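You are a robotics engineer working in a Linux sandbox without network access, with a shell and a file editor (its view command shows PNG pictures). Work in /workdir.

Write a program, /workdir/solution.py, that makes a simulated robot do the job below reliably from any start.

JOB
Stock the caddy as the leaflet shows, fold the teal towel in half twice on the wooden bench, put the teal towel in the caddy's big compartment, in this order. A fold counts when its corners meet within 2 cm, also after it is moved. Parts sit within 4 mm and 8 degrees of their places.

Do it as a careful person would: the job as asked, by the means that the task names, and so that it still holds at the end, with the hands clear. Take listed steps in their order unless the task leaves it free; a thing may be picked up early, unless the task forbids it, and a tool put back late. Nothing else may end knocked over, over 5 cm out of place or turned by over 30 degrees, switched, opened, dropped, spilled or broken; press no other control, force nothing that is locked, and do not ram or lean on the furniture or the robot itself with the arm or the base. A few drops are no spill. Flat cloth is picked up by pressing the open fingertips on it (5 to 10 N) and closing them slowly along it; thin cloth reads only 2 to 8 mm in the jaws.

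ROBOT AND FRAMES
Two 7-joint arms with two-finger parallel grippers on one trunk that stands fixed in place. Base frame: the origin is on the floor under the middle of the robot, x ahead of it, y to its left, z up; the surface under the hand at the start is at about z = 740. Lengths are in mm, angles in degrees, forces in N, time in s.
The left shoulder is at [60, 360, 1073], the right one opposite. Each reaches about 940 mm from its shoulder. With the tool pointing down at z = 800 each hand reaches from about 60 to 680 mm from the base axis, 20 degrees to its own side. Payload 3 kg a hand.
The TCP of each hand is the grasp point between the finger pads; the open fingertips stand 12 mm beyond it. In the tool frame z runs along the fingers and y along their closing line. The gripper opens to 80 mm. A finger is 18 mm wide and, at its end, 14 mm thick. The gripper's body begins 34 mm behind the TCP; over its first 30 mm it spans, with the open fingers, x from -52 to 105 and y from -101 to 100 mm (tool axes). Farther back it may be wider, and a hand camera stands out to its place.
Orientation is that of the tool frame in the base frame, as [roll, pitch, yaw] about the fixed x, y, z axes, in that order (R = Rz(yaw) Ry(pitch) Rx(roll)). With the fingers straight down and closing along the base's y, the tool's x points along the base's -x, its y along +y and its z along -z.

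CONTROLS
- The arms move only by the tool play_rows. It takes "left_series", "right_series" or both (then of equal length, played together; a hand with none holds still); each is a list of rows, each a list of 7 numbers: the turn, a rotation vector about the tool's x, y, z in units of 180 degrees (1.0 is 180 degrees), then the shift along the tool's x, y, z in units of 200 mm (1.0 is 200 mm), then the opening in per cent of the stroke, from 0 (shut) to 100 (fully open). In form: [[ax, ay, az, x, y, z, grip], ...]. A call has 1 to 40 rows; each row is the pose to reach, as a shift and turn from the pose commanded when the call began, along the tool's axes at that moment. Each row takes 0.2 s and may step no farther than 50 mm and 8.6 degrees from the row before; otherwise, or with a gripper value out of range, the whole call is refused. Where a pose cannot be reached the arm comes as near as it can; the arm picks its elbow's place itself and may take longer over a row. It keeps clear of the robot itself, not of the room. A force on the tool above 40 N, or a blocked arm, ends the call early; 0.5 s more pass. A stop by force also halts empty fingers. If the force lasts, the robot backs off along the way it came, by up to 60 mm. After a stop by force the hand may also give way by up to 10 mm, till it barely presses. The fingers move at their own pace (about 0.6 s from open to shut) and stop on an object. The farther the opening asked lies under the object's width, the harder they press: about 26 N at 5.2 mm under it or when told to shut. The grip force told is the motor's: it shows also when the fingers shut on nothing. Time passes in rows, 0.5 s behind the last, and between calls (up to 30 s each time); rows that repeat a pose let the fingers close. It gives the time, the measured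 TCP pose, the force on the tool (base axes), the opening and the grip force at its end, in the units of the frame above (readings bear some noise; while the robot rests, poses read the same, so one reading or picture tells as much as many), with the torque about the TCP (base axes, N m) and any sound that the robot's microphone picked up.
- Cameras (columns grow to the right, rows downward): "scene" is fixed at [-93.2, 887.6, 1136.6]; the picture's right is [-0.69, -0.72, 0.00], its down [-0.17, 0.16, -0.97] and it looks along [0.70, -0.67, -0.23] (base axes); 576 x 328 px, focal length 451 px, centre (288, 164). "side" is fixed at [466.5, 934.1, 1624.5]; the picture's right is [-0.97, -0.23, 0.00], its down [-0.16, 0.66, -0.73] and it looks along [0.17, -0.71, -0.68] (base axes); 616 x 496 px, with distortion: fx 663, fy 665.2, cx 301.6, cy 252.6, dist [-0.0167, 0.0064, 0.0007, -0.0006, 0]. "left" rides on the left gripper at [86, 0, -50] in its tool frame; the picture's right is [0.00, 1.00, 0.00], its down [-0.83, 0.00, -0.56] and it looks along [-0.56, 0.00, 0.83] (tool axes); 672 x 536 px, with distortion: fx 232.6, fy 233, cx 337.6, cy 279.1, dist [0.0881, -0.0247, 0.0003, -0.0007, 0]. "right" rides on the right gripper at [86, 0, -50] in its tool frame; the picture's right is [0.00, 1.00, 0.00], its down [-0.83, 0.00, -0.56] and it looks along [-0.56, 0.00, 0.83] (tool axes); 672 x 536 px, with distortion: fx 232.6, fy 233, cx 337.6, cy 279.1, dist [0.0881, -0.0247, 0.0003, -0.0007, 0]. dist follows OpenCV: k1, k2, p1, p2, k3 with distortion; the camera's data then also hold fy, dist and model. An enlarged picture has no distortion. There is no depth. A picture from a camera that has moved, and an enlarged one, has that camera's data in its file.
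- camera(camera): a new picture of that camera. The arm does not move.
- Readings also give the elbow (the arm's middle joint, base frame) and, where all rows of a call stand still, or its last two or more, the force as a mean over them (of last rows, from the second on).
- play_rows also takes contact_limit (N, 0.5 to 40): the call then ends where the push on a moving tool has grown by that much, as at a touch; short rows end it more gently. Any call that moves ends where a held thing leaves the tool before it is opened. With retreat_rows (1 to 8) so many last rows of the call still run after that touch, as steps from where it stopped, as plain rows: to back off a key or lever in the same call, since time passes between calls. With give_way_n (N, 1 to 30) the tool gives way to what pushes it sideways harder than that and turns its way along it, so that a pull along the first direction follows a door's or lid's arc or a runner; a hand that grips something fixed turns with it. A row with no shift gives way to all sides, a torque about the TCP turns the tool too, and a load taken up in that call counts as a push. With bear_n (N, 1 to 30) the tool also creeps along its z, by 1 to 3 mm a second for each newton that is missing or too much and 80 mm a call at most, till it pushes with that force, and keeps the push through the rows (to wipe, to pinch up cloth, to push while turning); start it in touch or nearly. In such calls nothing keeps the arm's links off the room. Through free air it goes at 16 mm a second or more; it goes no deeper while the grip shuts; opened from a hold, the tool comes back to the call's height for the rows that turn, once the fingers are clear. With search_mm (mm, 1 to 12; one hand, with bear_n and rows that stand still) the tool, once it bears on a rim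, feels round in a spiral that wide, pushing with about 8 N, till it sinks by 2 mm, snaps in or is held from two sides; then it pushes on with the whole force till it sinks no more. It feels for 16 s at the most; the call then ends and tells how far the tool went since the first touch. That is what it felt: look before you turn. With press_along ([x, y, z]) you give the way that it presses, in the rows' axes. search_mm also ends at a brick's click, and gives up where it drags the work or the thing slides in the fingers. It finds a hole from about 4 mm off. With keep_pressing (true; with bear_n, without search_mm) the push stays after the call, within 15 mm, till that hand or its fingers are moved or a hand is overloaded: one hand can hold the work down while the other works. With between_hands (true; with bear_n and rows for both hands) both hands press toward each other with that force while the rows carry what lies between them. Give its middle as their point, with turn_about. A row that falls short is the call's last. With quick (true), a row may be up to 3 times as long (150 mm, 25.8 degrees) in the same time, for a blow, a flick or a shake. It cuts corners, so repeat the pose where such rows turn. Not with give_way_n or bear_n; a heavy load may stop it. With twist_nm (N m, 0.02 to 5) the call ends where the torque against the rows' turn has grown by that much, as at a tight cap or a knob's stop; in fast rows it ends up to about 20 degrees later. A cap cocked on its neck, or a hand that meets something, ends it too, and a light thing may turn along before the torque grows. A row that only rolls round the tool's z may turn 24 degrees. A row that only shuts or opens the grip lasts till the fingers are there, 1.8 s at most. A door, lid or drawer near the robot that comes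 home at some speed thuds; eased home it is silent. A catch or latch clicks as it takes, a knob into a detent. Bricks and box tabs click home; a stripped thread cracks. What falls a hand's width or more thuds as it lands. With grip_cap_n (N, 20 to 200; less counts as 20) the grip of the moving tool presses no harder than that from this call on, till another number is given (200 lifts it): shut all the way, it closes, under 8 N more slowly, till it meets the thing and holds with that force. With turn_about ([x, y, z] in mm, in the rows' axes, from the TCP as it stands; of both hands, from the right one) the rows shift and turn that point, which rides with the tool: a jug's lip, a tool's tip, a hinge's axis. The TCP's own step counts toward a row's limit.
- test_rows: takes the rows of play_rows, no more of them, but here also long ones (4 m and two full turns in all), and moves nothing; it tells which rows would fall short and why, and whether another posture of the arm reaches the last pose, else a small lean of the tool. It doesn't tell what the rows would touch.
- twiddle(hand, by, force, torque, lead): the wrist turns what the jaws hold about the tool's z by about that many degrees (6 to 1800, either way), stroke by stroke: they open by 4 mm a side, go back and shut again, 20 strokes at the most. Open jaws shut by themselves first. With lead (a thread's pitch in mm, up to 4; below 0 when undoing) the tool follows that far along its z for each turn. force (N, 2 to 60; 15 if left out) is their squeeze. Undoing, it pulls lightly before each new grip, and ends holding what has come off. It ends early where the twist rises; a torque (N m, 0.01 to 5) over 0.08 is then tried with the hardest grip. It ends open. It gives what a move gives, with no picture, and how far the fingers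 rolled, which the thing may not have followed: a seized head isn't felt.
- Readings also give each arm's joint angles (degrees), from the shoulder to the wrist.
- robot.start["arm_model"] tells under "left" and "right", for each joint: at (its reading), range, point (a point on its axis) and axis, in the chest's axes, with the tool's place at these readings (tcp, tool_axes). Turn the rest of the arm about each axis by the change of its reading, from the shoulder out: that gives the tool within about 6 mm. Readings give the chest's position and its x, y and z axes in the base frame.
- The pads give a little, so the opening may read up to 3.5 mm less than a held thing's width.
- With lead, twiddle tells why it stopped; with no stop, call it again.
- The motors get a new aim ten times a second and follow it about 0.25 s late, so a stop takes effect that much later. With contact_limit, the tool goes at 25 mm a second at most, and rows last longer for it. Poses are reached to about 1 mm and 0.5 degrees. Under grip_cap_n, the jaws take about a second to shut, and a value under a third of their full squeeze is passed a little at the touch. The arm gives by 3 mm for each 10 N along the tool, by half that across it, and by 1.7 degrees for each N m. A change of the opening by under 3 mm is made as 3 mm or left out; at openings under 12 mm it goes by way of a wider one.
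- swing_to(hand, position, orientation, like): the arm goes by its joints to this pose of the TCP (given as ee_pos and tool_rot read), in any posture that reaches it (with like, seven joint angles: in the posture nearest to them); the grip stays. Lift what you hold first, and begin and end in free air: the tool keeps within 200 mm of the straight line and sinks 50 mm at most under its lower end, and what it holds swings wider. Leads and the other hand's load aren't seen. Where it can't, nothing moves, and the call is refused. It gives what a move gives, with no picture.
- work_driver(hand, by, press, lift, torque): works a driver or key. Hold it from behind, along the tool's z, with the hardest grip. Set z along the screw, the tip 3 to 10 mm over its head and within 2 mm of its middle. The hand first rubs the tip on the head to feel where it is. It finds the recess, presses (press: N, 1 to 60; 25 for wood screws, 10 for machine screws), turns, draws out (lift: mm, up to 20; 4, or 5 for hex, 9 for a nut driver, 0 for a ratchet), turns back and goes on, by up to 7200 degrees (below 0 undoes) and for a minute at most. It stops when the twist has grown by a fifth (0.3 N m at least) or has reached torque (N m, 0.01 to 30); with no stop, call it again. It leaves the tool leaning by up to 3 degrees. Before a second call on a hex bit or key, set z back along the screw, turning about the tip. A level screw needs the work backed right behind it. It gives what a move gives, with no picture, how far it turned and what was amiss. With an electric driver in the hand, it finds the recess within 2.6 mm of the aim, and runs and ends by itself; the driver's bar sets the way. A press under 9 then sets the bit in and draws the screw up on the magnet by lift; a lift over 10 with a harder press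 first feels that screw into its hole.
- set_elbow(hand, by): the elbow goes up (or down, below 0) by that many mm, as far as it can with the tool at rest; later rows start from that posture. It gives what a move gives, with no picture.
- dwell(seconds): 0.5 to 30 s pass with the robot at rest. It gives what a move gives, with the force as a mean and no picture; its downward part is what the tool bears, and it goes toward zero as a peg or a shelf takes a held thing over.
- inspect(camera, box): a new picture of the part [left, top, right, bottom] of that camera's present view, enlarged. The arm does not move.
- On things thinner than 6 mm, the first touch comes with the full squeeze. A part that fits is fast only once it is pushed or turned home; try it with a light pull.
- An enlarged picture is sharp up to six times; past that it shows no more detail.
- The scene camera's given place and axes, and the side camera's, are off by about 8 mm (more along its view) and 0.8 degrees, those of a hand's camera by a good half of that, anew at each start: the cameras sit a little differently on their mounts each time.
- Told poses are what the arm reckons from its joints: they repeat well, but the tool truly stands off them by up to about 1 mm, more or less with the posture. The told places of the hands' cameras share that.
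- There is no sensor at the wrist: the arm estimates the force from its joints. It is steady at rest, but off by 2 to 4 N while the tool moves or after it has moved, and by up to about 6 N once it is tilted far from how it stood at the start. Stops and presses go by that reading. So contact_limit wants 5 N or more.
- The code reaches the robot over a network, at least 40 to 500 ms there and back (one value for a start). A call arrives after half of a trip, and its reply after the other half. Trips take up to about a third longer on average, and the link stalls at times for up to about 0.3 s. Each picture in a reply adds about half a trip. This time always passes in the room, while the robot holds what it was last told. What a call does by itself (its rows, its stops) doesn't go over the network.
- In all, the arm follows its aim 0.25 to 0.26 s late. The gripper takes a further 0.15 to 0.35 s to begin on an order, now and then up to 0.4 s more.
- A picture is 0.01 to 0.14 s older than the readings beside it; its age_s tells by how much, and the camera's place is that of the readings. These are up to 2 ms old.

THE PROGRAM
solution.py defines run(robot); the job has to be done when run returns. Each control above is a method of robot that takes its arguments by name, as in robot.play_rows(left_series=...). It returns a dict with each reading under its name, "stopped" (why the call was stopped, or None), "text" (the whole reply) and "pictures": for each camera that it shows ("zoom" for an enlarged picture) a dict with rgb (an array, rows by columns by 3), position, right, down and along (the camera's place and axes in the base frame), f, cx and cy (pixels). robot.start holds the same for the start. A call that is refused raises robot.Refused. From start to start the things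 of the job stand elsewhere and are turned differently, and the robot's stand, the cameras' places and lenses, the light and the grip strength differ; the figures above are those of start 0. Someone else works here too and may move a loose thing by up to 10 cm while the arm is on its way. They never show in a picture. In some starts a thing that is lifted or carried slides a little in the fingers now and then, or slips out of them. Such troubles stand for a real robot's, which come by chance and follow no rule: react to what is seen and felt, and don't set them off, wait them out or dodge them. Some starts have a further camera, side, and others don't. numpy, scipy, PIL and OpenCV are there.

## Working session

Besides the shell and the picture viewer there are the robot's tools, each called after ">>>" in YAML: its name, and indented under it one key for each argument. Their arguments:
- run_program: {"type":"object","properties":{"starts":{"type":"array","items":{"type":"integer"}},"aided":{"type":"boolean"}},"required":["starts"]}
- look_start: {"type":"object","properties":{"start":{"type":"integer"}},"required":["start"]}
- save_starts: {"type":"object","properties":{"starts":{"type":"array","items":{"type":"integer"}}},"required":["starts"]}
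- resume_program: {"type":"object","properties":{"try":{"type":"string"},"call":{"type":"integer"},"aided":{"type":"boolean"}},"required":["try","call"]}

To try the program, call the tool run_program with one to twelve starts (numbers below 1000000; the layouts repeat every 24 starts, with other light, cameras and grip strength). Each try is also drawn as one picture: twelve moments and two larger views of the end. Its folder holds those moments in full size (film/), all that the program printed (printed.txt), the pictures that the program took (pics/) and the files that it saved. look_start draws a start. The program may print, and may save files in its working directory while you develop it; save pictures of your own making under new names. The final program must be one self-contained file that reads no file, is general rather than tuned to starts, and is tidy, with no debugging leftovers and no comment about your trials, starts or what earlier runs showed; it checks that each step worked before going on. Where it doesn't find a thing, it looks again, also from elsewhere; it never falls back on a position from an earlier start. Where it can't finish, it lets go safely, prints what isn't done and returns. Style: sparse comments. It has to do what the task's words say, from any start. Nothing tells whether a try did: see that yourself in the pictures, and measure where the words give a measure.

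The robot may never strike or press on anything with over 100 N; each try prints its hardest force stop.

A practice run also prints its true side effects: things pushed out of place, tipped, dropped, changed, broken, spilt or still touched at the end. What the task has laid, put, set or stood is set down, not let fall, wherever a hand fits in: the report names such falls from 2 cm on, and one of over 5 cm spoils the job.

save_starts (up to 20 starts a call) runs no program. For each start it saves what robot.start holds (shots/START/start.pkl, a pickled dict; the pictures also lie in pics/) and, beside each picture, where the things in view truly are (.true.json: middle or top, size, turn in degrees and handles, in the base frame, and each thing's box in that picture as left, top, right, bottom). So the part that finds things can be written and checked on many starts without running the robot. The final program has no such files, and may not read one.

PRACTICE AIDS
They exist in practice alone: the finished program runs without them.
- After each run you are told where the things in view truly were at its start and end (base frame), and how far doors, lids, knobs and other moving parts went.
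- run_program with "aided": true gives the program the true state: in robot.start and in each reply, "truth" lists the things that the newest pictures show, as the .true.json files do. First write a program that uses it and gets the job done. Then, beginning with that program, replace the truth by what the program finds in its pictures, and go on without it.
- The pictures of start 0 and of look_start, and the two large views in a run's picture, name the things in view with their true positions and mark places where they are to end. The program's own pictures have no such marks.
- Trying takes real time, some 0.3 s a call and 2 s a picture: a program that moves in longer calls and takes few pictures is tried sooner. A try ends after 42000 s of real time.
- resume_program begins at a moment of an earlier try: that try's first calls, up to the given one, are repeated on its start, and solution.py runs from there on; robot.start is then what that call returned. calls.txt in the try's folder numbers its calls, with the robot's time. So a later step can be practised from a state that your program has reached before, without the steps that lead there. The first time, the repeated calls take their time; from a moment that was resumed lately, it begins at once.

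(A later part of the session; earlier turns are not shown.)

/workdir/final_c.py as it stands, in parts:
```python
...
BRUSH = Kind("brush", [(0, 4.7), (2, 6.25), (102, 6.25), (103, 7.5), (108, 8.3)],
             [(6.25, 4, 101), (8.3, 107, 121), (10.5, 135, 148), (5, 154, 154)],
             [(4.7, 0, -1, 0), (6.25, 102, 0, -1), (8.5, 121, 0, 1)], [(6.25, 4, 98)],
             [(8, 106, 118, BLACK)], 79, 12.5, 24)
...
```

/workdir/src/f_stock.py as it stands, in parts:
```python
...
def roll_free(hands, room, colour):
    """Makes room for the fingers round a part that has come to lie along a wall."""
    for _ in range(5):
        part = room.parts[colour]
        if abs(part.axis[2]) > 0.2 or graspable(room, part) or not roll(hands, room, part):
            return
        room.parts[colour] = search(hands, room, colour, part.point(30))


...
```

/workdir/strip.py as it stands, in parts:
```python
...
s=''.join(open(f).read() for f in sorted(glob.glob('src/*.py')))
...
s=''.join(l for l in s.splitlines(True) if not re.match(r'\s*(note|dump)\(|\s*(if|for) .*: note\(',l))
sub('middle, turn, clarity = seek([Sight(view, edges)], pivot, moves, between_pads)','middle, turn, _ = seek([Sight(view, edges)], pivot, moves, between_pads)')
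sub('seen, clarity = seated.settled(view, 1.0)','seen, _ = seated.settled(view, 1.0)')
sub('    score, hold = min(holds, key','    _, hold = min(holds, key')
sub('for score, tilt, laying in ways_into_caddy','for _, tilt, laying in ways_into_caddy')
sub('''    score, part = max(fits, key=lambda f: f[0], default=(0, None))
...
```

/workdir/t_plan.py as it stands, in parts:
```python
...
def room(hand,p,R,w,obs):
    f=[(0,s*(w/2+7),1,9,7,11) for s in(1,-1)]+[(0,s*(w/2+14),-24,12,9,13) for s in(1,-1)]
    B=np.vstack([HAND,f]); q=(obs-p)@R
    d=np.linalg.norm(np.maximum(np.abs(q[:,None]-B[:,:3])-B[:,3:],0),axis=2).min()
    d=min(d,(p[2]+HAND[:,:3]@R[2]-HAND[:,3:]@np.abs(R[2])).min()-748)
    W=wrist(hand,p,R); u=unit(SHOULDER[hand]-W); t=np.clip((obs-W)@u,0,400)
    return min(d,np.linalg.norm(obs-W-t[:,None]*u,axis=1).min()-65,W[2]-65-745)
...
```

```bash
cd /workdir; cp final_c.py solution.py; for d in $(ls -dt runs/* | head -4); do echo == $d; grep -v "guess\|follow\|TRUE tilt\|test\|spotted\|votes\|verify\|hover\|sunk\| caddy \[.*aim" $d/log.txt | cut -c1-170; done
```

```text
== runs/101_start170
 11  21.1 marks 28
 11  21.1 mount [-1.3,4.6,-4,-0.2,-0.5,0.3] 33.8
 20  39.7 marks 28
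 20  39.7 mount [2.3,-1,3.6,-0.3,-0.6,0.3] 15.5
 27  55.2 outlooks [-4,5.1,5.1] pull 20 caddy [803,132] pulled 0.0
 33  73.8 outlooks [-9,-9,-9,2.3] pull 60 caddy [829,45] pulled 0.0
 45  99.1 transfer left green 2.3 refused 0 grasp [705,426,762] [-0.2,-28] 0.0 place [877,-2,828] [-23.9,62]
 47 103.3 before grasp [626,426,758] [0.7,-0.2,0] clarity 24.5 like 10.0
 50 108.8 holds 12.0 [-0.1,0.3,-0.4]
 56 119.2 stopped stopped in row 5 (left hand): the held thing left the tool; the commanded pose is now the measured one
 70 145.8 located green from [874,1] at [893,-13,743] [-0.5,0.2,10] 23.7
 73 156.9 transfer right green 0.3 refused 0 grasp [889,-12,826] [-4.2,62] 0.0 place [885,-12,823] [-4.1,62]
 75 162.6 before grasp [894,-11,743] [1.1,2.4,0] clarity 29.3 like 5.6
 78 168.5 holds 12.8 [-0.4,-0.1,-1]
 84 176.6 stopped stopped in row 5 (right hand): the force on the tool changed by as much as was asked; the commanded pose now lies on the row's line, as far along as the
 88 181.5 stopped stopped in row 5 (right hand): the force on the tool changed by as much as was asked; the commanded pose now lies on the row's line, as far along as the
 92 186.5 stopped stopped in row 5 (right hand): the force on the tool changed by as much as was asked; the commanded pose now lies on the row's line, as far along as the
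 96 191.5 stopped stopped in row 5 (right hand): the force on the tool changed by as much as was asked; the commanded pose now lies on the row's line, as far along as the
116 229.4 located green from [861,-8] at [885,-10,744] [0,0,10] 23.9
116 229.4 STOCKED green
118 229.4 transfer left yellow 2.9 refused 0 grasp [705,345,762] [-0.4,-28] 0.0 place [887,34,828] [-48.5,62]
120 241.4 before grasp [626,345,758] [0.5,-0.2,0] clarity 29.0 like 10.0
123 247.4 holds 12.0 [-0.2,-0.2,-0.2]
135 266.7 in place? yellow [0.2,0.5,0] 17.6 6.3
135 266.7 STOCKED yellow
137 266.7 transfer left red 4.7 refused 0 grasp [705,385,762] [-0.2,-28] 0.0 place [889,80,828] [-36.6,62]
139 270.6 before grasp [626,386,758] [0.2,-0.2,0] clarity 26.7 like 10.0
142 276.1 holds 12.0 [0.1,0.4,-0.6]
154 295.4 in place? red [0.3,0,0] 17.9 7.0
154 295.4 STOCKED red
156 295.4 transfer left orange 13.2 refused 0 grasp [901,473,848] [7.7,30] 0.0 place [705,33,846] [-35.9,30]
159 300.7 transfer right orange 10.8 refused 0 grasp [705,33,850] [31.3,30] 0.0 place [883,-73,846] [28.3,30]
161 305.8 before grasp [900,476,742] [-0.9,2.7,0] clarity 19.9 like 10.0
164 310.4 holds 22.0 [0,-0.2,0]
170 320.4 stopped stopped in row 3 (left hand): the force on the tool changed by as much as was asked; the commanded pose now lies on the row's line, as far along as the 
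176 330.5 transfer right orange 10.8 refused 0 grasp [705,33,850] [31.3,30] 0.0 place [883,-73,846] [28.3,30]
178 335.4 before grasp [704,33,744] [-0.5,0,0] clarity 25.5 like 9.7
181 340.0 holds 21.8 [0.2,-0.5,0.7]
193 355.2 in place? orange [-0.6,-0.2,0] 16.7 5.9
193 355.2 STOCKED orange
196 360.4 transfer left blue 13.2 refused 0 grasp [911,350,848] [-0.7,30] 0.0 place [891,144,846] [-32.6,30]
198 364.8 before grasp [911,351,742] [-0.4,0.7,0] clarity 17.2 like 10.0
201 369.6 holds 21.8 [0.3,0.3,2.6]
213 385.0 in place? blue [-0.5,0.4,0] 16.0 4.0
213 385.0 STOCKED blue
215 385.0 transfer left purple 7.1 refused 0 grasp [836,349,787] [-54.8,30] 0.0 place [795,-69,797] [-39.3,30]
217 388.7 before grasp [836,349,744] [0.5,0.4,0] clarity 20.5 like 9.8
220 393.7 holds 43.2 [0.4,-0.1,0.2]
232 409.9 in place? purple [1.3,-1.1,0] 16.1 10.0
232 409.9 STOCKED purple
234 409.9 transfer left pink 14.0 refused 0 grasp [836,422,787] [-49.5,0] 0.0 place [700,-65,787] [-87.6,0]
236 414.6 before grasp [836,421,744] [0.4,-0.2,0] clarity 16.6 like 7.9
239 419.8 holds 43.2 [-0.2,0.3,0.1]
251 437.2 in place? pink [-0.5,0.2,0] 17.8 5.7
251 437.2 STOCKED pink
== runs/100_start178
 15 308.2   TRUE blue [684,191,758] 90 caddy [700,27,762] tilt 89.0
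 15 308.2 located blue from [625,203] at [626,202,756] [9.8,-1.9,0.2] 31.4
 15 308.2 roll left [668,194,775] [1.9,9.8,-0] [-75,15]
 19 323.1 stopped stopped in row 7 (left hand): the force on the tool passed its limit at 40 N (the readings are from after the stop); the commanded pose is now the measu
 29 342.4   TRUE blue [687,199,758] 90 caddy [700,27,762] tilt 88.9
 29 342.4 located blue from [656,196] at [629,207,756] [9.9,-1.4,0.2] 32.9
 29 342.4 roll left [671,201,775] [1.4,9.9,-0] [-30,15]
 43 377.2   TRUE blue [689,217,758] 90 caddy [700,27,762] tilt 89.0
 43 377.2 located blue from [658,203] at [631,224,756] [9.9,-1.2,0.2] 33.2
 43 377.2 roll left [673,219,774] [1.2,9.9,-0] [-30,0]
 57 411.5   TRUE blue [691,225,758] 90 caddy [700,27,762] tilt 89.3
 57 411.5 located blue from [661,221] at [633,233,757] [9.9,-1.3,0.1] 34.2
 57 411.5 roll left [675,228,775] [1.3,9.9,-0] [-30,0]
 71 446.0   TRUE blue [692,231,758] 90 caddy [700,27,762] tilt 88.7
 71 446.0 located blue from [663,229] at [634,240,755] [9.9,-1.5,0.2] 34.8
 71 446.0 roll left [676,234,774] [1.5,9.9,-0] [-30,0]
 85 480.1   TRUE blue [694,244,758] 90 caddy [700,27,762] tilt 88.2
 85 480.1 located blue from [664,236] at [637,254,754] [9.9,-1.6,0.3] 33.5
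 87 480.1 transfer left blue 4.4 refused 0 grasp [698,244,764] [-10.1,1.9] -17.6 place [661,8,762] [0,0]
 89 480.1 transfer left blue 4.4 refused 0 grasp [698,244,764] [-10.1,1.9] -17.6 place [661,8,762] [45,0]
 91 480.1 transfer left blue 4.4 refused 0 grasp [698,244,764] [-10.1,1.9] -17.6 place [661,7,762] [-45,0]
 94 495.6 transfer right blue 10.2 refused 0 grasp [689,-21,762] [-45,-28] 0.0 place [621,156,846] [78.6,62]
 96 499.7 before grasp [636,254,754] [-0.5,0,0] clarity 19.1 like 8.7
 98 503.0 stopped stopped in row 4 (left hand): the force on the tool changed by as much as was asked; the commanded pose now lies on the row's line, as far along as the 
 99 504.6 MISSED 32.6 [1.5,2.2,6.3]
115 530.3   TRUE blue [694,241,758] 90 caddy [700,27,762] tilt 89.2
115 530.3 located blue from [698,245] at [636,250,756] [9.9,-1.6,0.1] 34.7
115 530.3 roll left [678,244,774] [1.6,9.9,-0] [-30,0]
129 565.9   TRUE blue [696,251,758] 90 caddy [700,27,762] tilt 89.1
129 565.9 located blue from [666,246] at [639,264,756] [9.8,-2.1,0.2] 33.5
131 565.9 transfer left blue 4.4 refused 0 grasp [739,243,758] [-11.9,0.9] 0.0 place [702,8,762] [0,0]
133 565.9 transfer left blue 4.4 refused 0 grasp [739,243,758] [-11.9,0.9] 0.0 place [690,37,762] [45,0]
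135 565.9 transfer left blue 4.4 refused 0 grasp [739,243,758] [-11.9,0.9] 0.0 place [690,-21,762] [-45,0]
138 580.1 transfer right blue 10.2 refused 0 grasp [690,-21,762] [-45,-28] 0.0 place [622,156,846] [78.6,62]
139 585.2 swing left [-30,-26,-0,148,-0,58,-30] None
141 589.4 before grasp [638,263,756] [-0.8,-0.3,0] clarity 25.1 like 8.7
143 592.7 stopped stopped in row 4 (left hand): the force on the tool changed by as much as was asked; the commanded pose now lies on the row's line, as far along as the 
144 594.4 holds 21.8 [-0.2,-0.3,6.6]
150 603.9 stopped stopped in row 3 (left hand): the force on the tool changed by as much as was asked; the commanded pose now lies on the row's line, as far along as the 
161 621.5   TRUE blue [666,16,762] 90 caddy [700,27,762] tilt 88.8
161 621.5 located blue from [653,15] at [625,59,760] [7.1,-7.1,0.2] 37.0
164 635.3 transfer right blue 9.9 refused 0 grasp [697,-14,762] [-45,-26.8] 0.0 place [622,156,846] [78.6,62]
166 641.4 before grasp [623,59,760] [-1.7,0.3,0] clarity 27.3 like 10.0
169 646.1 holds 22.1 [-0.6,0,-1.4]
181 668.2 in place? blue [0.4,-0.3,0] 15.3 4.0
181 668.2 STOCKED blue
== runs/099_start177
 24 423.5   TRUE purple [810,117,766] 88 caddy [759,104,762] tilt 87.8
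 24 423.5 located purple from [802,96] at [801,96,764] [4.5,8.9,0.4] 38.7
 24 423.5 roll left [809,113,786] [-8.9,4.5,0] [-15,15]
 38 454.5   TRUE purple [800,121,766] 88 caddy [759,104,762] tilt 87.3
 38 454.5 located purple from [814,123] at [790,101,764] [4.6,8.8,0.5] 37.8
 38 454.5 roll left [799,118,786] [-8.9,4.7,0] [-30,0]
 52 486.2   TRUE purple [781,131,766] 88 caddy [759,104,762] tilt 88.0
 52 486.2 located purple from [804,128] at [772,110,764] [4.6,8.9,0.3] 38.7
 52 486.2 roll left [780,127,785] [-8.9,4.6,0] [-15,0]
 66 518.1   TRUE purple [766,139,766] 88 caddy [759,104,762] tilt 88.5
 66 518.1 located purple from [785,137] at [757,119,764] [4.2,9.1,0.3] 38.4
 68 518.1 transfer left purple -0.7 refused 0 grasp [775,157,766] [-115,27] 8.9 place [743,-3,792] [-136,-62]
 70 526.4 before grasp [756,116,764] [-0.4,-2.3,0] clarity 25.6 like 10.0
 73 531.0 holds 43.4 [-0.8,0.2,-0.3]
 85 549.0 in place? purple [-0.3,0.6,0] 18.9 10.0
 85 549.0 STOCKED purple
== runs/098_start173
  2 569.0 swing right [7,-31,-36,147,-20,61,-14] None
 16 590.9   TRUE pink [804,85,766] 88 caddy [717,-21,762] tilt 88.0
 16 590.9 located pink from [821,66] at [819,65,765] [-5.9,8.1,0.3] 35.9
 16 590.9 roll left [808,80,787] [-8.1,-5.9,0] [-15,15]
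 30 624.6   TRUE pink [790,74,766] 88 caddy [717,-21,762] tilt 89.0
 30 624.6 located pink from [802,89] at [805,54,765] [-5.8,8.1,0.2] 39.8
 32 624.6 transfer left pink 8.5 refused 0 grasp [780,89,766] [-54.5,27.2] 8.9 place [592,17,787] [-159,-62]
 34 635.3 before grasp [805,53,765] [-0.1,-1.3,0] clarity 24.7 like 10.0
 37 640.6 holds 43.3 [0.2,-0.3,-0.1]
 49 661.7 in place? pink [1.8,-1.4,0] 19.0 9.8
 49 661.7 STOCKED pink
```

```bash
cd /workdir; uptime; cmp solution.py final_c.py && echo same; for d in runs/095_start1080 runs/095_start1081 runs/091_start1078 runs/091_start1079 runs/091_start1068 runs/101_start170 runs/100_start178; do echo $d $(stat -c %w $d | cut -c12-19) $(find $d -type f -printf '%TT\n' | sort | sed -n '1p;$p' | cut -c1-8); done; ls shots | wc -l; ls shots | head -30 | tr '\n' ' '; cat t_plan2.py | head -30
```

```text
 05:41:24 up 14:24,  0 users,  load average: 0.00, 0.00, 0.00
same
runs/095_start1080 00:16:01 00:00:00 00:54:26
runs/095_start1081 00:16:01 00:00:00 00:59:07
runs/091_start1078 20:26:14 00:00:00 21:10:01
runs/091_start1079 20:25:19 00:00:00 21:07:34
runs/091_start1068 20:26:12 00:00:00 21:03:01
runs/101_start170 04:52:19 00:00:00 05:15:17
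runs/100_start178 04:15:38 00:00:00 04:48:49
24
0 1 10 11 12 13 14 15 16 17 18 19 2 20 21 22 23 3 4 5 6 7 8 9 from t_plan import *
f=lambda o:' | '.join('%s %s r%d s%d y%d t%d'%(k[:2],b[5],b[1],b[2],b[3],b[4]) for k,b in o if b[0]<8 or b[5]=='r')
for s in range(24):
    o=solve(s,(LEFT,))
    if min(b[0] for k,b in o)>=8: continue
    print(s,'L    ',f(o))
    print('   LR-38',f(solve(s,(LEFT,RIGHT),(-38,0))))
    r=[(min(b[0] for k,b in o),sh,tu,o) for sh in((-38,0),(-30,24)) for tu in(-22,0,22) for o in[solve(s,(LEFT,),sh,tu)]]
    m=max(r,key=lambda x:x[0]); print('   Lbest',round(m[0]),m[1],m[2],f(m[3]),flush=True)
```

```bash
cd /workdir; python3 - <<'E'
p='src/f_stock.py'; s=open(p).read()
old='''    """Makes room for the fingers round a part that has come to lie along a wall."""
    for _ in range(5):
        part = room.parts[colour]
        if abs(part.axis[2]) > 0.2 or graspable'''
new='''    """Makes room for the fingers round a bottle or jar that has come to lie along a wall."""
    for _ in range(5):
        part = room.parts[colour]
        if part.kind == BRUSH or abs(part.axis[2]) > 0.2 or graspable'''
assert old in s
open(p,'w').write(s.replace(old,new))
E
python3 strip.py final_d.py && python3 -m py_compile final_d.py && cp final_d.py solution.py && rm -rf src_102 && cp -r src src_102; grep -n "note(\|dump(\|open(\|truth\|__import__" solution.py; diff final_c.py final_d.py | grep -c '^[<>]'; diff final_c.py final_d.py | grep '^>' | cut -c1-150 | head -120
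```

```text
never read: set()
2211 lines, longest 132
171
>     def end_on(self, eye):
>         return unit(eye - self.foot) @ self.axis > 0.97
> 
>         if self.part.end_on(view.eye):
>             # a swing doesn't show from this side
>             del moves[2]
> def touching(hand, tip, opening, cloud):
>     """The best pose that has the fingertips at a point, or None."""
>     found = []
>     for yaw, tilt in product(range(0, 360, 15), (0, 15, -15, 30, -30, 40, -40)):
>         R = tool(yaw, tilt)
>         p = tip + abs(tilt) / 7 * UP - FINGERTIP * R[:, 2]
>         twist = (yaw_and_tilt(hand, p, R)[0] - bearing(hand, p)) / 60
>         found.append((min(merit(hand, p, R, opening, cloud), 8) - abs(tilt) / 8 - abs(twist), To(p, R)))
>     score, pose = max(found, key=lambda f: f[0])
>     return pose if score > -2 else None
> 
> 
>         self.in_reach_at, self.pulled = np.full(2, np.inf), 0.0
>     """Poses that take a part, with no wall between it and a finger."""
>     raised, walls = 3.5 * (part.kind == BRUSH or part.kind == BOTTLE and part.upright), np.vstack(room.caddy.walls())
>     poses = poses_at(hand, part, tilt, room.cloud(part.colour), in_tool(part, tilt), raised, -5)
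>     return [(score, pose) for score, pose in poses
>             if not (np.abs((walls - pose.p) @ pose.R + 12 * UP) < (10, part.kind.opening / 2 + 1, 24)).all(1).any()]
> def sighted_socket(view, room, part):
>     """The caddy, the mouth of a held part's socket, and how clearly they are seen. Seen end on, the part hides its socket."""
>     if part.end_on(view.eye):
>         view.cover(part.cloud())
>         caddy, clarity = room.caddy.fitted(view)
>         return caddy, caddy.socket(part.colour), clarity
>     caddy = room.caddy.fitted(view)[0]
>     return caddy, *caddy.aim(view, part.colour, room.stocked)
> 
> 
>         caddy, mouth, sure = sighted_socket(view, room, part)
>         if sure < 1.8:
> def graspable(room, part):
>     return any(score > 2 for held, hand, tilt in product(part.holds(), SHOULDER, (62, 90, -90, -62))
>                for score, _ in graspings(hand, room, held, tilt)[:1])
> 
> 
> def roll(hands, room, part):
>     """Rolls a lying part away from the wall beside it, under the closed fingertips; tells whether a hand could."""
>     radius, low, high = part.kind.sides[0]
>     top, across = part.point((low + high) / 2) + radius * UP, unit(np.cross(UP, part.axis))
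>     walls = np.vstack(room.caddy.walls())
>     gaps = {side: np.linalg.norm(walls - top - 12 * side * across, axis=1).min() for side in (1, -1)}
>     way = max(gaps, key=gaps.get) * across
>     swept = np.vstack([room.cloud(part.colour) - gone * way for gone in (0, 18, 36)])
>     for hand in SHOULDER if min(gaps.values()) < 80 else ():
>         pose = touching(hand, top - radius / 3 * way, 0, swept)
>         make_way(hands, hand)
>         if pose is not None and hands.can(hand, route(hand, hands.now(hand), pose, CLEAR_Z) + [To(pose.p + 36 * way)]):
>             hands.travel(hand, To(pose.p + 40 * UP, pose.R, 0))
>             hands.go(hand, To(pose.p + 5 * UP), step=12)
>             press = dict(bear_n=6, press_along=[float(v) for v in -pose.R[2]])
>             hands.go(hand, *[To()] * 7, **press)
>             hands.go(hand, To(), To(hands.now(hand).p + 36 * way), step=3, **press)
>             hands.rise(hand, 850, step=15)
>             return True
>     return False
> 
> 
> def roll_free(hands, room, colour):
>     """Makes room for the fingers round a bottle or jar that has come to lie along a wall."""
>     for _ in range(5):
>         part = room.parts[colour]
>         if part.kind == BRUSH or abs(part.axis[2]) > 0.2 or graspable(room, part) or not roll(hands, room, part):
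>             return
>         room.parts[colour] = search(hands, room, colour, part.point(30))
> 
> 
> def slide_caddy(hands, room, pull):
>     """Takes the caddy by a wall and slides it so far toward the robot, provided that it still stands where it did."""
>     caddy = room.caddy
>     holds = [(caddy.point(-143.7, v, 766), 90) for v in (-80, -28, 25)] + [(caddy.point(u, -133.6, 766), 0) for u in (-90, -35, 20)]
>     holds += [(caddy.point(73.6, -28, 766), 90)]
>     poses = [To(p, tool(caddy.yaw + way + flip, tilt), 18)
>              for p, way in holds for flip in (0, 180) for tilt in (0, 15, -15, -30, -42)]
>     cloud = room.cloud()
>     make_way(hands, LEFT)
>     for pose in sorted(poses, key=lambda w: -merit(LEFT, w.p, w.R, 18, cloud) - 2 * -w.R[2, 2])[:16]:
>         end = To(pose.p - (pull, 0, 0))
>         if merit(LEFT, pose.p, pose.R, 18, cloud) > 0 and hands.can(LEFT, route(LEFT, hands.now(LEFT), pose, CLEAR_Z) + [end]):
>             hands.travel(LEFT, To(pose.p + 60 * UP, pose.R, 18))
>             seen, clarity = caddy.fitted(hands.look(LEFT))
>             if clarity > 1.5 and dist(seen.xy, caddy.xy) < 4 and not hands.go(LEFT, pose, step=10, contact_limit=8):
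>                 hands.set_grip(LEFT, 0)
>                 hands.go(LEFT, end, To(), step=6)
>                 hands.set_grip(LEFT, 18)
>                 room.pulled += pose.p[0] - hands.p(LEFT)[0]
>             hands.go(LEFT, To(hands.p(LEFT) + 60 * UP), step=15)
>             break
>     room.caddy = find_caddy(hands, LEFT, caddy.xy)
> 
> 
> def draw_caddy_near(hands, room):
>     """Pulls the caddy toward the robot, no farther than need be, where its far sockets are out of reach."""
>     for _ in range(3):
>         caddy, outlooks = room.caddy, {}
>         if dist(caddy.xy, room.in_reach_at) < 15:
>             return
>         to_edge = np.vstack(caddy.walls())[:, 0].min() - room.corner[0]
>         for pull in (0, 20, 36, 60, 85, 110):
>             if pull < 50 or pull < to_edge and max(outlooks.values()) < 1:
>                 outlooks[pull] = outlook(room, Caddy(caddy.xy - (pull, 0), caddy.yaw))
>         pull = min(p for p, score in outlooks.items() if score > min(max(outlooks.values()) - 1, 3))
>         room.in_reach_at = caddy.xy - (pull, 0)
>         if pull:
>             slide_caddy(hands, room, pull)
> 
> 
>     for _ in range(10):
>         draw_caddy_near(hands, room)
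>         roll_free(hands, room, colour)
>     # a caddy that had to be pulled far goes back toward its place
>     for _ in range(3):
>         if room.pulled > 42:
>             slide_caddy(hands, room, 25 - room.pulled)
>         spot = at(room.caddy.compartment() + far * toward(room.loose_corners), FLOOR_Z + 5)
```

>>> run_program:
  starts: [1082,1083,1084,1085,1086,1087,1088,1089,1090,1091,1092,1093]

```text
start 1082: the program ran to its end; ended at 615 s after 350 calls; force stops 0; side effects: none; picture: runs/102_start1082/film.png
truly, at the start (base frame, mm): grey caddy middle [802.0, 132.0, 762.0], turned -92.0 degrees; green brush middle [702.0, 425.0, 758.0], turned -90.0 degrees; red brush middle [702.0, 385.0, 758.0], turned -90.0 degrees; yellow brush middle [702.0, 345.0, 758.0], turned -90.0 degrees; orange bottle middle [901.0, 475.0, 801.0], turned -121.0 degrees; blue bottle middle [908.0, 351.0, 805.0], turned -90.0 degrees; purple jar middle [834.0, 349.0, 768.0], turned -90.0 degrees; pink jar middle [834.0, 421.0, 768.0], turned -90.0 degrees; teal towel middle [701.0, -235.0, 761.0], its own corners [[719.0, -247.0, 741.0], [729.0, -325.0, 741.0], [712.0, -287.0, 778.0], [614.0, -123.0, 741.0]], 31% lying open; wooden bench top [980.0, 150.0, 740.0], turned -90.0 degrees; caddy's big compartment top [776.0, 168.0, 744.0], turned -92.0 degrees
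truly, at the end (base frame, mm): grey caddy middle [782.0, 131.0, 762.0], turned -92.0 degrees; green brush middle [888.0, 82.0, 821.0], turned -134.0 degrees; red brush middle [891.0, 172.0, 821.0], turned -120.0 degrees; yellow brush middle [889.0, 126.0, 821.0], turned -127.0 degrees; orange bottle middle [885.0, 18.0, 805.0], turned -78.0 degrees; blue bottle middle [894.0, 236.0, 805.0], turned -124.0 degrees; purple jar middle [798.0, 23.0, 768.0], turned -51.0 degrees; pink jar middle [703.0, 27.0, 768.0], turned -122.0 degrees; teal towel middle [754.0, 162.0, 749.0], its own corners [[675.0, 230.0, 749.0], [686.0, 234.0, 749.0], [693.0, 235.0, 745.0], [689.0, 228.0, 745.0]], 28% lying open; wooden bench top [980.0, 150.0, 740.0], turned -90.0 degrees; caddy's big compartment top [756.0, 167.0, 744.0], turned -92.0 degrees; white drying tray middle [780.0, 385.0, 749.0], turned -90.0 degrees; caddy leaflet middle [1078.0, 202.0, 873.0], turned -87.0 degrees
Done: the caddy is stocked, and the towel lies folded in its big compartment.

start 1083: the program ran to its end; ended at 490 s after 264 calls; force stops 0; side effects: none; picture: runs/102_start1083/film.png
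truly, at the start (base frame, mm): grey caddy middle [744.0, 43.0, 762.0], turned 105.0 degrees; green brush middle [652.0, 375.0, 758.0], turned -90.0 degrees; red brush middle [652.0, 335.0, 758.0], turned -90.0 degrees; yellow brush middle [652.0, 295.0, 758.0], turned -90.0 degrees; orange bottle middle [859.0, 420.0, 801.0], turned -21.0 degrees; blue bottle middle [846.0, 293.0, 805.0], turned 167.0 degrees; purple jar middle [784.0, 299.0, 768.0], turned -90.0 degrees; pink jar middle [784.0, 371.0, 768.0], turned -90.0 degrees; teal towel middle [671.0, -364.0, 758.0], its own corners [[691.0, -338.0, 741.0], [738.0, -435.0, 741.0], [688.0, -403.0, 791.0], [577.0, -263.0, 741.0]], 29% lying open; wooden bench top [930.0, 100.0, 740.0], turned -90.0 degrees; caddy's big compartment top [780.0, 16.0, 744.0], turned 105.0 degrees
truly, at the end (base frame, mm): grey caddy middle [744.0, 44.0, 762.0], turned 105.0 degrees; green brush middle [630.0, 59.0, 821.0], turned -91.0 degrees; red brush middle [653.0, -28.0, 821.0], turned 147.0 degrees; yellow brush middle [642.0, 16.0, 821.0], turned -94.0 degrees; orange bottle middle [614.0, 120.0, 805.0], turned -48.0 degrees; blue bottle middle [670.0, -88.0, 805.0], turned 100.0 degrees; purple jar middle [697.0, 143.0, 768.0], turned -149.0 degrees; pink jar middle [790.0, 168.0, 768.0], turned -106.0 degrees; teal towel middle [780.0, 30.0, 748.0], its own corners [[866.0, -12.0, 745.0], [868.0, -13.0, 751.0], [867.0, -22.0, 749.0], [861.0, -19.0, 746.0]], 27% lying open; wooden bench top [930.0, 100.0, 740.0], turned -90.0 degrees; caddy's big compartment top [780.0, 17.0, 744.0], turned 105.0 degrees; caddy leaflet middle [1032.0, 83.0, 873.0], turned -88.0 degrees; white drying tray middle [730.0, 335.0, 749.0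], turned -90.0 degrees
Done: the caddy is stocked, and the towel lies folded in its big compartment.

start 1084: the program ran to its end; ended at 592 s after 282 calls; force stops 1, the hardest at 40 N; side effects: none; picture: runs/102_start1084/film.png
truly, at the start (base frame, mm): grey caddy middle [724.0, 17.0, 762.0], turned 84.0 degrees; green brush middle [652.0, 375.0, 758.0], turned -90.0 degrees; red brush middle [652.0, 335.0, 758.0], turned -90.0 degrees; yellow brush middle [652.0, 295.0, 758.0], turned -90.0 degrees; orange bottle middle [858.0, 369.0, 805.0], turned -90.0 degrees; blue bottle middle [840.0, 314.0, 805.0], turned 94.0 degrees; purple jar middle [784.0, 299.0, 768.0], turned -90.0 degrees; pink jar middle [784.0, 371.0, 768.0], turned -90.0 degrees; teal towel middle [694.0, -329.0, 760.0], its own corners [[721.0, -332.0, 741.0], [739.0, -429.0, 741.0], [687.0, -382.0, 781.0], [625.0, -211.0, 741.0]], 31% lying open; wooden bench top [930.0, 100.0, 740.0], turned -90.0 degrees; caddy's big compartment top [749.0, -21.0, 744.0], turned 84.0 degrees; white drying tray middle [730.0, 335.0, 749.0], turned -90.0 degrees
truly, at the end (base frame, mm): grey caddy middle [726.0, 17.0, 762.0], turned 84.0 degrees; green brush middle [625.0, 72.0, 821.0], turned -144.0 degrees; red brush middle [615.0, -17.0, 821.0], turned 128.0 degrees; yellow brush middle [620.0, 28.0, 821.0], turned -148.0 degrees; orange bottle middle [630.0, 137.0, 805.0], turned -118.0 degrees; blue bottle middle [607.0, -79.0, 805.0], turned 95.0 degrees; purple jar middle [717.0, 128.0, 768.0], turned -168.0 degrees; pink jar middle [812.0, 117.0, 768.0], turned -145.0 degrees; teal towel middle [752.0, -9.0, 748.0], its own corners [[819.0, -81.0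, 749.0], [816.0, -88.0, 748.0], [814.0, -87.0, 746.0], [812.0, -80.0, 745.0]], 28% lying open; wooden bench top [930.0, 100.0, 740.0], turned -90.0 degrees; caddy's big compartment top [750.0, -20.0, 744.0], turned 84.0 degrees; white drying tray middle [730.0, 334.0, 749.0], turned -90.0 degrees; caddy leaflet middle [1053.0, 152.0, 873.0], turned -98.0 degrees
Done: the caddy is stocked, and the towel lies folded in its big compartment.

start 1085: the program ran to its end; ended at 940 s after 563 calls; force stops 0; side effects: none; picture: runs/102_start1085/film.png
truly, at the start (base frame, mm): grey caddy middle [735.0, -21.0, 762.0], turned -162.0 degrees; green brush middle [652.0, 275.0, 758.0], turned -90.0 degrees; red brush middle [652.0, 235.0, 758.0], turned -90.0 degrees; yellow brush middle [652.0, 195.0, 758.0], turned -90.0 degrees; orange bottle middle [821.0, 390.0, 801.0], turned 63.0 degrees; blue bottle middle [858.0, 201.0, 805.0], turned -90.0 degrees; purple jar middle [784.0, 199.0, 768.0], turned -90.0 degrees; pink jar middle [784.0, 271.0, 768.0], turned -90.0 degrees; teal towel middle [709.0, -463.0, 763.0], its own corners [[725.0, -443.0, 741.0], [760.0, -536.0, 741.0], [735.0, -499.0, 793.0], [600.0, -396.0, 741.0]], 26% lying open; wooden bench top [930.0, 0.0, 740.0], turned -90.0 degrees; caddy's big compartment top [759.0, 16.0, 744.0], turned -162.0 degrees; white drying tray middle [730.0, 235.0, 749.0], turned -90.0 degrees
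truly, at the end (base frame, mm): grey caddy middle [716.0, -22.0, 762.0], turned -161.0 degrees; green brush middle [707.0, -137.0, 821.0], turned -163.0 degrees; red brush middle [792.0, -108.0, 821.0], turned -149.0 degrees; yellow brush middle [750.0, -122.0, 821.0], turned -153.0 degrees; orange bottle middle [649.0, -158.0, 805.0], turned 74.0 degrees; blue bottle middle [851.0, -87.0, 805.0], turned -145.0 degrees; purple jar middle [619.0, -76.0, 768.0], turned -98.0 degrees; pink jar middle [589.0, 15.0, 768.0], turned -169.0 degrees; teal towel middle [732.0, 15.0, 748.0], its own corners [[794.0, 89.0, 746.0], [791.0, 91.0, 745.0], [794.0, 92.0, 750.0], [799.0, 89.0, 749.0]], 27% lying open; wooden bench top [930.0, 0.0, 740.0], turned -90.0 degrees; caddy's big compartment top [740.0, 16.0, 744.0], turned -161.0 degrees; white drying tray middle [730.0, 234.0, 749.0], turned -90.0 degrees; caddy leaflet middle [1045.0, 11.0, 873.0], turned -88.0 degrees
Done: the caddy is stocked, and the towel lies folded in its big compartment.

start 1086: the program ran to its end; ended at 538 s after 287 calls; force stops 0; side effects: none; picture: runs/102_start1086/film.png
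truly, at the start (base frame, mm): grey caddy middle [701.0, 141.0, 762.0], turned -90.0 degrees; green brush middle [652.0, 425.0, 758.0], turned -90.0 degrees; red brush middle [652.0, 385.0, 758.0], turned -90.0 degrees; yellow brush middle [652.0, 345.0, 758.0], turned -90.0 degrees; orange bottle middle [827.0, 550.0, 801.0], turned 118.0 degrees; blue bottle middle [858.0, 351.0, 805.0], turned -90.0 degrees; purple jar middle [784.0, 349.0, 768.0], turned -90.0 degrees; pink jar middle [784.0, 421.0, 768.0], turned -90.0 degrees; teal towel middle [737.0, -292.0, 761.0], its own corners [[758.0, -289.0, 741.0], [810.0, -361.0, 741.0], [767.0, -322.0, 794.0], [628.0, -207.0, 741.0]], 30% lying open; wooden bench top [930.0, 150.0, 740.0], turned -90.0 degrees; caddy's big compartment top [673.0, 176.0, 744.0], turned -90.0 degrees
truly, at the end (base frame, mm): grey caddy middle [701.0, 140.0, 762.0], turned -90.0 degrees; green brush middle [807.0, 95.0, 821.0], turned -137.0 degrees; red brush middle [809.0, 185.0, 821.0], turned -122.0 degrees; yellow brush middle [808.0, 140.0, 821.0], turned -142.0 degrees; orange bottle middle [808.0, 31.0, 805.0], turned 53.0 degrees; blue bottle middle [809.0, 249.0, 805.0], turned -114.0 degrees; purple jar middle [720.0, 33.0, 768.0], turned -66.0 degrees; pink jar middle [625.0, 33.0, 768.0], turned -125.0 degrees; teal towel middle [674.0, 169.0, 748.0], its own corners [[601.0, 239.0, 748.0], [608.0, 244.0, 747.0], [609.0, 243.0, 746.0], [607.0, 235.0, 745.0]], 28% lying open; wooden bench top [930.0, 150.0, 740.0], turned -90.0 degrees; caddy's big compartment top [673.0, 176.0, 744.0], turned -90.0 degrees; white drying tray middle [730.0, 385.0, 749.0], turned -90.0 degrees; caddy leaflet middle [1066.0, 165.0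, 873.0], turned -87.0 degrees
Done: the caddy is stocked, and the towel lies folded in its big compartment.

start 1087: the program ran to its end; ended at 1062 s after 572 calls; force stops 0; side effects: none; picture: runs/102_start1087/film.png
truly, at the start (base frame, mm): grey caddy middle [733.0, 38.0, 762.0], turned 27.0 degrees; green brush middle [652.0, 375.0, 758.0], turned -90.0 degrees; red brush middle [652.0, 335.0, 758.0], turned -90.0 degrees; yellow brush middle [652.0, 295.0, 758.0], turned -90.0 degrees; orange bottle middle [858.0, 369.0, 805.0], turned -90.0 degrees; blue bottle middle [843.0, 291.0, 805.0], turned 85.0 degrees; purple jar middle [784.0, 299.0, 768.0], turned -90.0 degrees; pink jar middle [784.0, 371.0, 768.0], turned -90.0 degrees; teal towel middle [748.0, -288.0, 762.0], its own corners [[769.0, -292.0, 741.0], [812.0, -361.0, 741.0], [767.0, -331.0, 794.0], [670.0, -170.0, 741.0]], 31% lying open; wooden bench top [930.0, 100.0, 740.0], turned -90.0 degrees; caddy's big compartment top [714.0, -3.0, 744.0], turned 27.0 degrees; white drying tray middle [730.0, 335.0, 749.0], turned -90.0 degrees
truly, at the end (base frame, mm): grey caddy middle [712.0, 40.0, 762.0], turned 27.0 degrees; green brush middle [704.0, 156.0, 821.0], turned -153.0 degrees; red brush middle [624.0, 115.0, 821.0], turned -154.0 degrees; yellow brush middle [664.0, 136.0, 821.0], turned -142.0 degrees; orange bottle middle [761.0, 185.0, 805.0], turned -175.0 degrees; blue bottle middle [569.0, 87.0, 805.0], turned 27.0 degrees; purple jar middle [799.0, 107.0, 768.0], turned -122.0 degrees; pink jar middle [844.0, 20.0, 768.0], turned -5.0 degrees; teal towel middle [688.0, -4.0, 748.0], its own corners [[690.0, 94.0, 750.0], [698.0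, 97.0, 747.0], [704.0, 94.0, 747.0], [701.0, 90.0, 745.0]], 28% lying open; wooden bench top [930.0, 100.0, 740.0], turned -90.0 degrees; caddy's big compartment top [694.0, -1.0, 744.0], turned 27.0 degrees; white drying tray middle [730.0, 334.0, 749.0], turned -90.0 degrees; caddy leaflet middle [1044.0, 25.0, 873.0], turned -89.0 degrees
Done: the caddy is stocked, and the towel lies folded in its big compartment.

start 1088: the program ran to its end; ended at 449 s after 264 calls; force stops 0; side effects: none; picture: runs/102_start1088/film.png
truly, at the start (base frame, mm): grey caddy middle [713.0, 70.0, 762.0], turned -76.0 degrees; green brush middle [652.0, 375.0, 758.0], turned -90.0 degrees; red brush middle [652.0, 335.0, 758.0], turned -90.0 degrees; yellow brush middle [652.0, 295.0, 758.0], turned -90.0 degrees; orange bottle middle [824.0, 456.0, 801.0], turned 86.0 degrees; blue bottle middle [858.0, 301.0, 805.0], turned -90.0 degrees; purple jar middle [784.0, 299.0, 768.0], turned -90.0 degrees; pink jar middle [784.0, 371.0, 768.0], turned -90.0 degrees; teal towel middle [660.0, -402.0, 759.0], its own corners [[673.0, -369.0, 741.0], [749.0, -450.0, 741.0], [686.0, -431.0, 788.0], [526.0, -356.0, 741.0]], 29% lying open; wooden bench top [930.0, 100.0, 740.0], turned -90.0 degrees; caddy's big compartment top [677.0, 97.0, 744.0], turned -76.0 degrees; white drying tray middle [730.0, 335.0, 749.0], turned -90.0 degrees
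truly, at the end (base frame, mm): grey caddy middle [712.0, 71.0, 762.0], turned -76.0 degrees; green brush middle [827.0, 53.0, 821.0], turned -121.0 degrees; red brush middle [804.0, 141.0, 821.0], turned -89.0 degrees; yellow brush middle [815.0, 98.0, 821.0], turned -127.0 degrees; orange bottle middle [842.0, -8.0, 805.0], turned 174.0 degrees; blue bottle middle [789.0, 203.0, 805.0], turned -97.0 degrees; purple jar middle [759.0, -28.0, 768.0], turned -42.0 degrees; pink jar middle [666.0, -53.0, 768.0], turned -107.0 degrees; teal towel middle [674.0, 105.0, 749.0], its own corners [[759.0, 61.0, 745.0], [762.0, 56.0, 749.0], [760.0, 52.0, 748.0], [756.0, 57.0, 746.0]], 27% lying open; wooden bench top [930.0, 100.0, 740.0], turned -90.0 degrees; caddy's big compartment top [677.0, 98.0, 744.0], turned -76.0 degrees; white drying tray middle [730.0, 334.0, 749.0], turned -90.0 degrees; caddy leaflet middle [1075.0, 37.0, 873.0], turned -80.0 degrees
Done: the caddy is stocked, and the towel lies folded in its big compartment.

start 1089: the program ran to its end; ended at 568 s after 313 calls; force stops 0; side effects: none; picture: runs/102_start1089/film.png
truly, at the start (base frame, mm): grey caddy middle [795.0, 101.0, 762.0], turned -110.0 degrees; green brush middle [702.0, 425.0, 758.0], turned -90.0 degrees; red brush middle [702.0, 385.0, 758.0], turned -90.0 degrees; yellow brush middle [702.0, 345.0, 758.0], turned -90.0 degrees; orange bottle middle [916.0, 526.0, 801.0], turned 66.0 degrees; blue bottle middle [908.0, 351.0, 805.0], turned -90.0 degrees; purple jar middle [834.0, 349.0, 768.0], turned -90.0 degrees; pink jar middle [834.0, 421.0, 768.0], turned -90.0 degrees; teal towel middle [753.0, -281.0, 761.0], its own corners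 [[775.0, -280.0, 741.0], [816.0, -344.0, 756.0], [765.0, -334.0, 781.0], [689.0, -170.0, 741.0]], 28% lying open; wooden bench top [980.0, 150.0, 740.0], turned -90.0 degrees; caddy's big compartment top [780.0, 144.0, 744.0], turned -110.0 degrees
truly, at the end (base frame, mm): grey caddy middle [774.0, 103.0, 762.0], turned -109.0 degrees; green brush middle [861.0, 26.0, 821.0], turned -139.0 degrees; red brush middle [890.0, 110.0, 821.0], turned -133.0 degrees; yellow brush middle [874.0, 68.0, 821.0], turned -118.0 degrees; orange bottle middle [840.0, -35.0, 805.0], turned 55.0 degrees; blue bottle middle [910.0, 170.0, 805.0], turned -129.0 degrees; purple jar middle [757.0, -7.0, 768.0], turned 10.0 degrees; pink jar middle [667.0, 27.0, 768.0], turned -144.0 degrees; teal towel middle [755.0, 139.0, 748.0], its own corners [[716.0, 228.0, 746.0], [710.0, 224.0, 745.0], [709.0, 228.0, 749.0], [712.0, 230.0, 748.0]], 27% lying open; wooden bench top [980.0, 150.0, 740.0], turned -90.0 degrees; caddy's big compartment top [759.0, 145.0, 744.0], turned -109.0 degrees; white drying tray middle [780.0, 385.0, 749.0], turned -90.0 degrees; caddy leaflet middle [1120.0, 107.0, 873.0], turned -79.0 degrees
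Done: the caddy is stocked, and the towel lies folded in its big compartment.

start 1090: the program ran to its end; ended at 527 s after 296 calls; force stops 0; side effects: none; picture: runs/102_start1090/film.png
truly, at the start (base frame, mm): grey caddy middle [720.0, 27.0, 762.0], turned -13.0 degrees; green brush middle [652.0, 325.0, 758.0], turned -90.0 degrees; red brush middle [652.0, 285.0, 758.0], turned -90.0 degrees; yellow brush middle [652.0, 245.0, 758.0], turned -90.0 degrees; orange bottle middle [878.0, 401.0, 801.0], turned -143.0 degrees; blue bottle middle [841.0, 241.0, 805.0], turned -167.0 degrees; purple jar middle [784.0, 249.0, 768.0], turned -90.0 degrees; pink jar middle [784.0, 321.0, 768.0], turned -90.0 degrees; teal towel middle [743.0, -430.0, 759.0], its own corners [[762.0, -428.0, 741.0], [805.0, -503.0, 741.0], [770.0, -460.0, 794.0], [636.0, -333.0, 741.0]], 30% lying open; wooden bench top [930.0, 50.0, 740.0], turned -90.0 degrees; caddy's big compartment top [679.0, 7.0, 744.0], turned -13.0 degrees; white drying tray middle [730.0, 285.0, 749.0], turned -90.0 degrees
truly, at the end (base frame, mm): grey caddy middle [700.0, 25.0, 762.0], turned -14.0 degrees; green brush middle [769.0, 119.0, 821.0], turned -145.0 degrees; red brush middle [682.0, 141.0, 821.0], turned -146.0 degrees; yellow brush middle [725.0, 128.0, 821.0], turned -134.0 degrees; orange bottle middle [829.0, 103.0, 805.0], turned -156.0 degrees; blue bottle middle [621.0, 155.0, 805.0], turned 100.0 degrees; purple jar middle [810.0, 19.0, 768.0], turned 47.0 degrees; pink jar middle [788.0, -74.0, 768.0], turned -19.0 degrees; teal towel middle [650.0, 12.0, 748.0], its own corners [[733.0, 63.0, 757.0], [737.0, 60.0, 753.0], [736.0, 60.0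, 746.0], [729.0, 64.0, 745.0]], 27% lying open; wooden bench top [930.0, 50.0, 740.0], turned -90.0 degrees; caddy's big compartment top [659.0, 6.0, 744.0], turned -14.0 degrees; white drying tray middle [730.0, 287.0, 749.0], turned -91.0 degrees; caddy leaflet middle [1029.0, 60.0, 873.0], turned -92.0 degrees
Done: the caddy is stocked, and the towel lies folded in its big compartment.

start 1091: the program ran to its end; ended at 491 s after 284 calls; force stops 0; side effects: none; picture: runs/102_start1091/film.png
truly, at the start (base frame, mm): grey caddy middle [736.0, -32.0, 762.0], turned 68.0 degrees; green brush middle [652.0, 325.0, 758.0], turned -90.0 degrees; red brush middle [652.0, 285.0, 758.0], turned -90.0 degrees; yellow brush middle [652.0, 245.0, 758.0], turned -90.0 degrees; orange bottle middle [880.0, 420.0, 801.0], turned 165.0 degrees; blue bottle middle [859.0, 260.0, 805.0], turned -90.0 degrees; purple jar middle [784.0, 249.0, 768.0], turned -90.0 degrees; pink jar middle [784.0, 321.0, 768.0], turned -90.0 degrees; teal towel middle [685.0, -424.0, 759.0], its own corners [[706.0, -407.0, 741.0], [684.0, -513.0, 741.0], [671.0, -486.0, 798.0], [614.0, -301.0, 741.0]], 28% lying open; wooden bench top [930.0, 50.0, 740.0], turned -90.0 degrees; caddy's big compartment top [749.0, -75.0, 744.0], turned 68.0 degrees; white drying tray middle [730.0, 285.0, 749.0], turned -90.0 degrees
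truly, at the end (base frame, mm): grey caddy middle [736.0, -31.0, 762.0], turned 68.0 degrees; green brush middle [653.0, 52.0, 821.0], turned -163.0 degrees; red brush middle [620.0, -32.0, 821.0], turned -178.0 degrees; yellow brush middle [636.0, 10.0, 821.0], turned -158.0 degrees; orange bottle middle [678.0, 109.0, 805.0], turned 121.0 degrees; blue bottle middle [596.0, -89.0, 805.0], turned -33.0 degrees; purple jar middle [758.0, 77.0, 768.0], turned -95.0 degrees; pink jar middle [847.0, 39.0, 768.0], turned -37.0 degrees; teal towel middle [745.0, -77.0, 748.0], its own corners [[687.0, 4.0, 748.0], [687.0, 2.0, 746.0], [685.0, 1.0, 745.0], [689.0, -1.0, 750.0]], 27% lying open; wooden bench top [930.0, 50.0, 740.0], turned -90.0 degrees; caddy's big compartment top [748.0, -74.0, 744.0], turned 68.0 degrees; white drying tray middle [730.0, 284.0, 749.0], turned -90.0 degrees
Done: the caddy is stocked, and the towel lies folded in its big compartment.

start 1092: the program ran to its end; ended at 523 s after 281 calls; force stops 0; side effects: none; picture: runs/102_start1092/film.png
truly, at the start (base frame, mm): grey caddy middle [728.0, 109.0, 762.0], turned -178.0 degrees; green brush middle [652.0, 425.0, 758.0], turned -90.0 degrees; red brush middle [652.0, 385.0, 758.0], turned -90.0 degrees; yellow brush middle [652.0, 345.0, 758.0], turned -90.0 degrees; orange bottle middle [881.0, 508.0, 801.0], turned 46.0 degrees; blue bottle middle [858.0, 351.0, 805.0], turned -90.0 degrees; purple jar middle [784.0, 349.0, 768.0], turned -90.0 degrees; pink jar middle [784.0, 421.0, 768.0], turned -90.0 degrees; teal towel middle [719.0, -330.0, 763.0], its own corners [[733.0, -319.0, 741.0], [799.0, -386.0, 741.0], [743.0, -368.0, 787.0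], [608.0, -233.0, 741.0]], 31% lying open; wooden bench top [930.0, 150.0, 740.0], turned -90.0 degrees; caddy's big compartment top [762.0, 138.0, 744.0], turned -178.0 degrees; white drying tray middle [730.0, 385.0, 749.0], turned -90.0 degrees
truly, at the end (base frame, mm): grey caddy middle [709.0, 108.0, 762.0], turned -177.0 degrees; green brush middle [669.0, 0.0, 821.0], turned 176.0 degrees; red brush middle [759.0, 4.0, 821.0], turned 180.0 degrees; yellow brush middle [714.0, 1.0, 821.0], turned -172.0 degrees; orange bottle middle [607.0, -3.0, 805.0], turned -7.0 degrees; blue bottle middle [822.0, 6.0, 805.0], turned -97.0 degrees; purple jar middle [603.0, 84.0, 768.0], turned -80.0 degrees; pink jar middle [599.0, 179.0, 768.0], turned -51.0 degrees; teal towel middle [736.0, 140.0, 748.0], its own corners [[795.0, 216.0, 745.0], [799.0, 216.0, 750.0], [803.0, 214.0, 749.0], [801.0, 212.0, 746.0]], 26% lying open; wooden bench top [930.0, 150.0, 740.0], turned -90.0 degrees; caddy's big compartment top [743.0, 138.0, 744.0], turned -177.0 degrees; white drying tray middle [730.0, 385.0, 749.0], turned -90.0 degrees; caddy leaflet middle [1033.0, 139.0, 873.0], turned -97.0 degrees
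Done: the caddy is stocked, and the towel lies folded in its big compartment.

start 1093: the program ran to its end; ended at 519 s after 285 calls; force stops 0; side effects: none; picture: runs/102_start1093/film.png
truly, at the start (base frame, mm): grey caddy middle [702.0, 123.0, 762.0], turned -78.0 degrees; green brush middle [652.0, 425.0, 758.0], turned -90.0 degrees; red brush middle [652.0, 385.0, 758.0], turned -90.0 degrees; yellow brush middle [652.0, 345.0, 758.0], turned -90.0 degrees; orange bottle middle [853.0, 526.0, 801.0], turned 115.0 degrees; blue bottle middle [858.0, 351.0, 805.0], turned -90.0 degrees; purple jar middle [784.0, 349.0, 768.0], turned -90.0 degrees; pink jar middle [784.0, 421.0, 768.0], turned -90.0 degrees; teal towel middle [670.0, -253.0, 761.0], its own corners [[688.0, -242.0, 741.0], [750.0, -300.0, 741.0], [687.0, -294.0, 800.0], [565.0, -172.0, 741.0]], 29% lying open; wooden bench top [930.0, 150.0, 740.0], turned -90.0 degrees; caddy's big compartment top [668.0, 151.0, 744.0], turned -78.0 degrees
truly, at the end (base frame, mm): grey caddy middle [703.0, 123.0, 762.0], turned -78.0 degrees; green brush middle [817.0, 101.0, 821.0], turned -122.0 degrees; red brush middle [799.0, 190.0, 821.0], turned -79.0 degrees; yellow brush middle [808.0, 145.0, 821.0], turned -124.0 degrees; orange bottle middle [830.0, 39.0, 805.0], turned 79.0 degrees; blue bottle middle [785.0, 251.0, 805.0], turned -97.0 degrees; purple jar middle [745.0, 22.0, 768.0], turned -40.0 degrees; pink jar middle [651.0, 1.0, 768.0], turned -110.0 degrees; teal towel middle [671.0, 145.0, 748.0], its own corners [[590.0, 203.0, 746.0], [591.0, 199.0, 745.0], [590.0, 201.0, 749.0], [593.0, 204.0, 748.0]], 27% lying open; wooden bench top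 [930.0, 150.0, 740.0], turned -90.0 degrees; caddy's big compartment top [669.0, 151.0, 744.0], turned -78.0 degrees; white drying tray middle [730.0, 385.0, 749.0], turned -90.0 degrees; caddy leaflet middle [1044.0, 278.0, 873.0], turned -97.0 degrees
Done: the caddy is stocked, and the towel lies folded in its big compartment.
```

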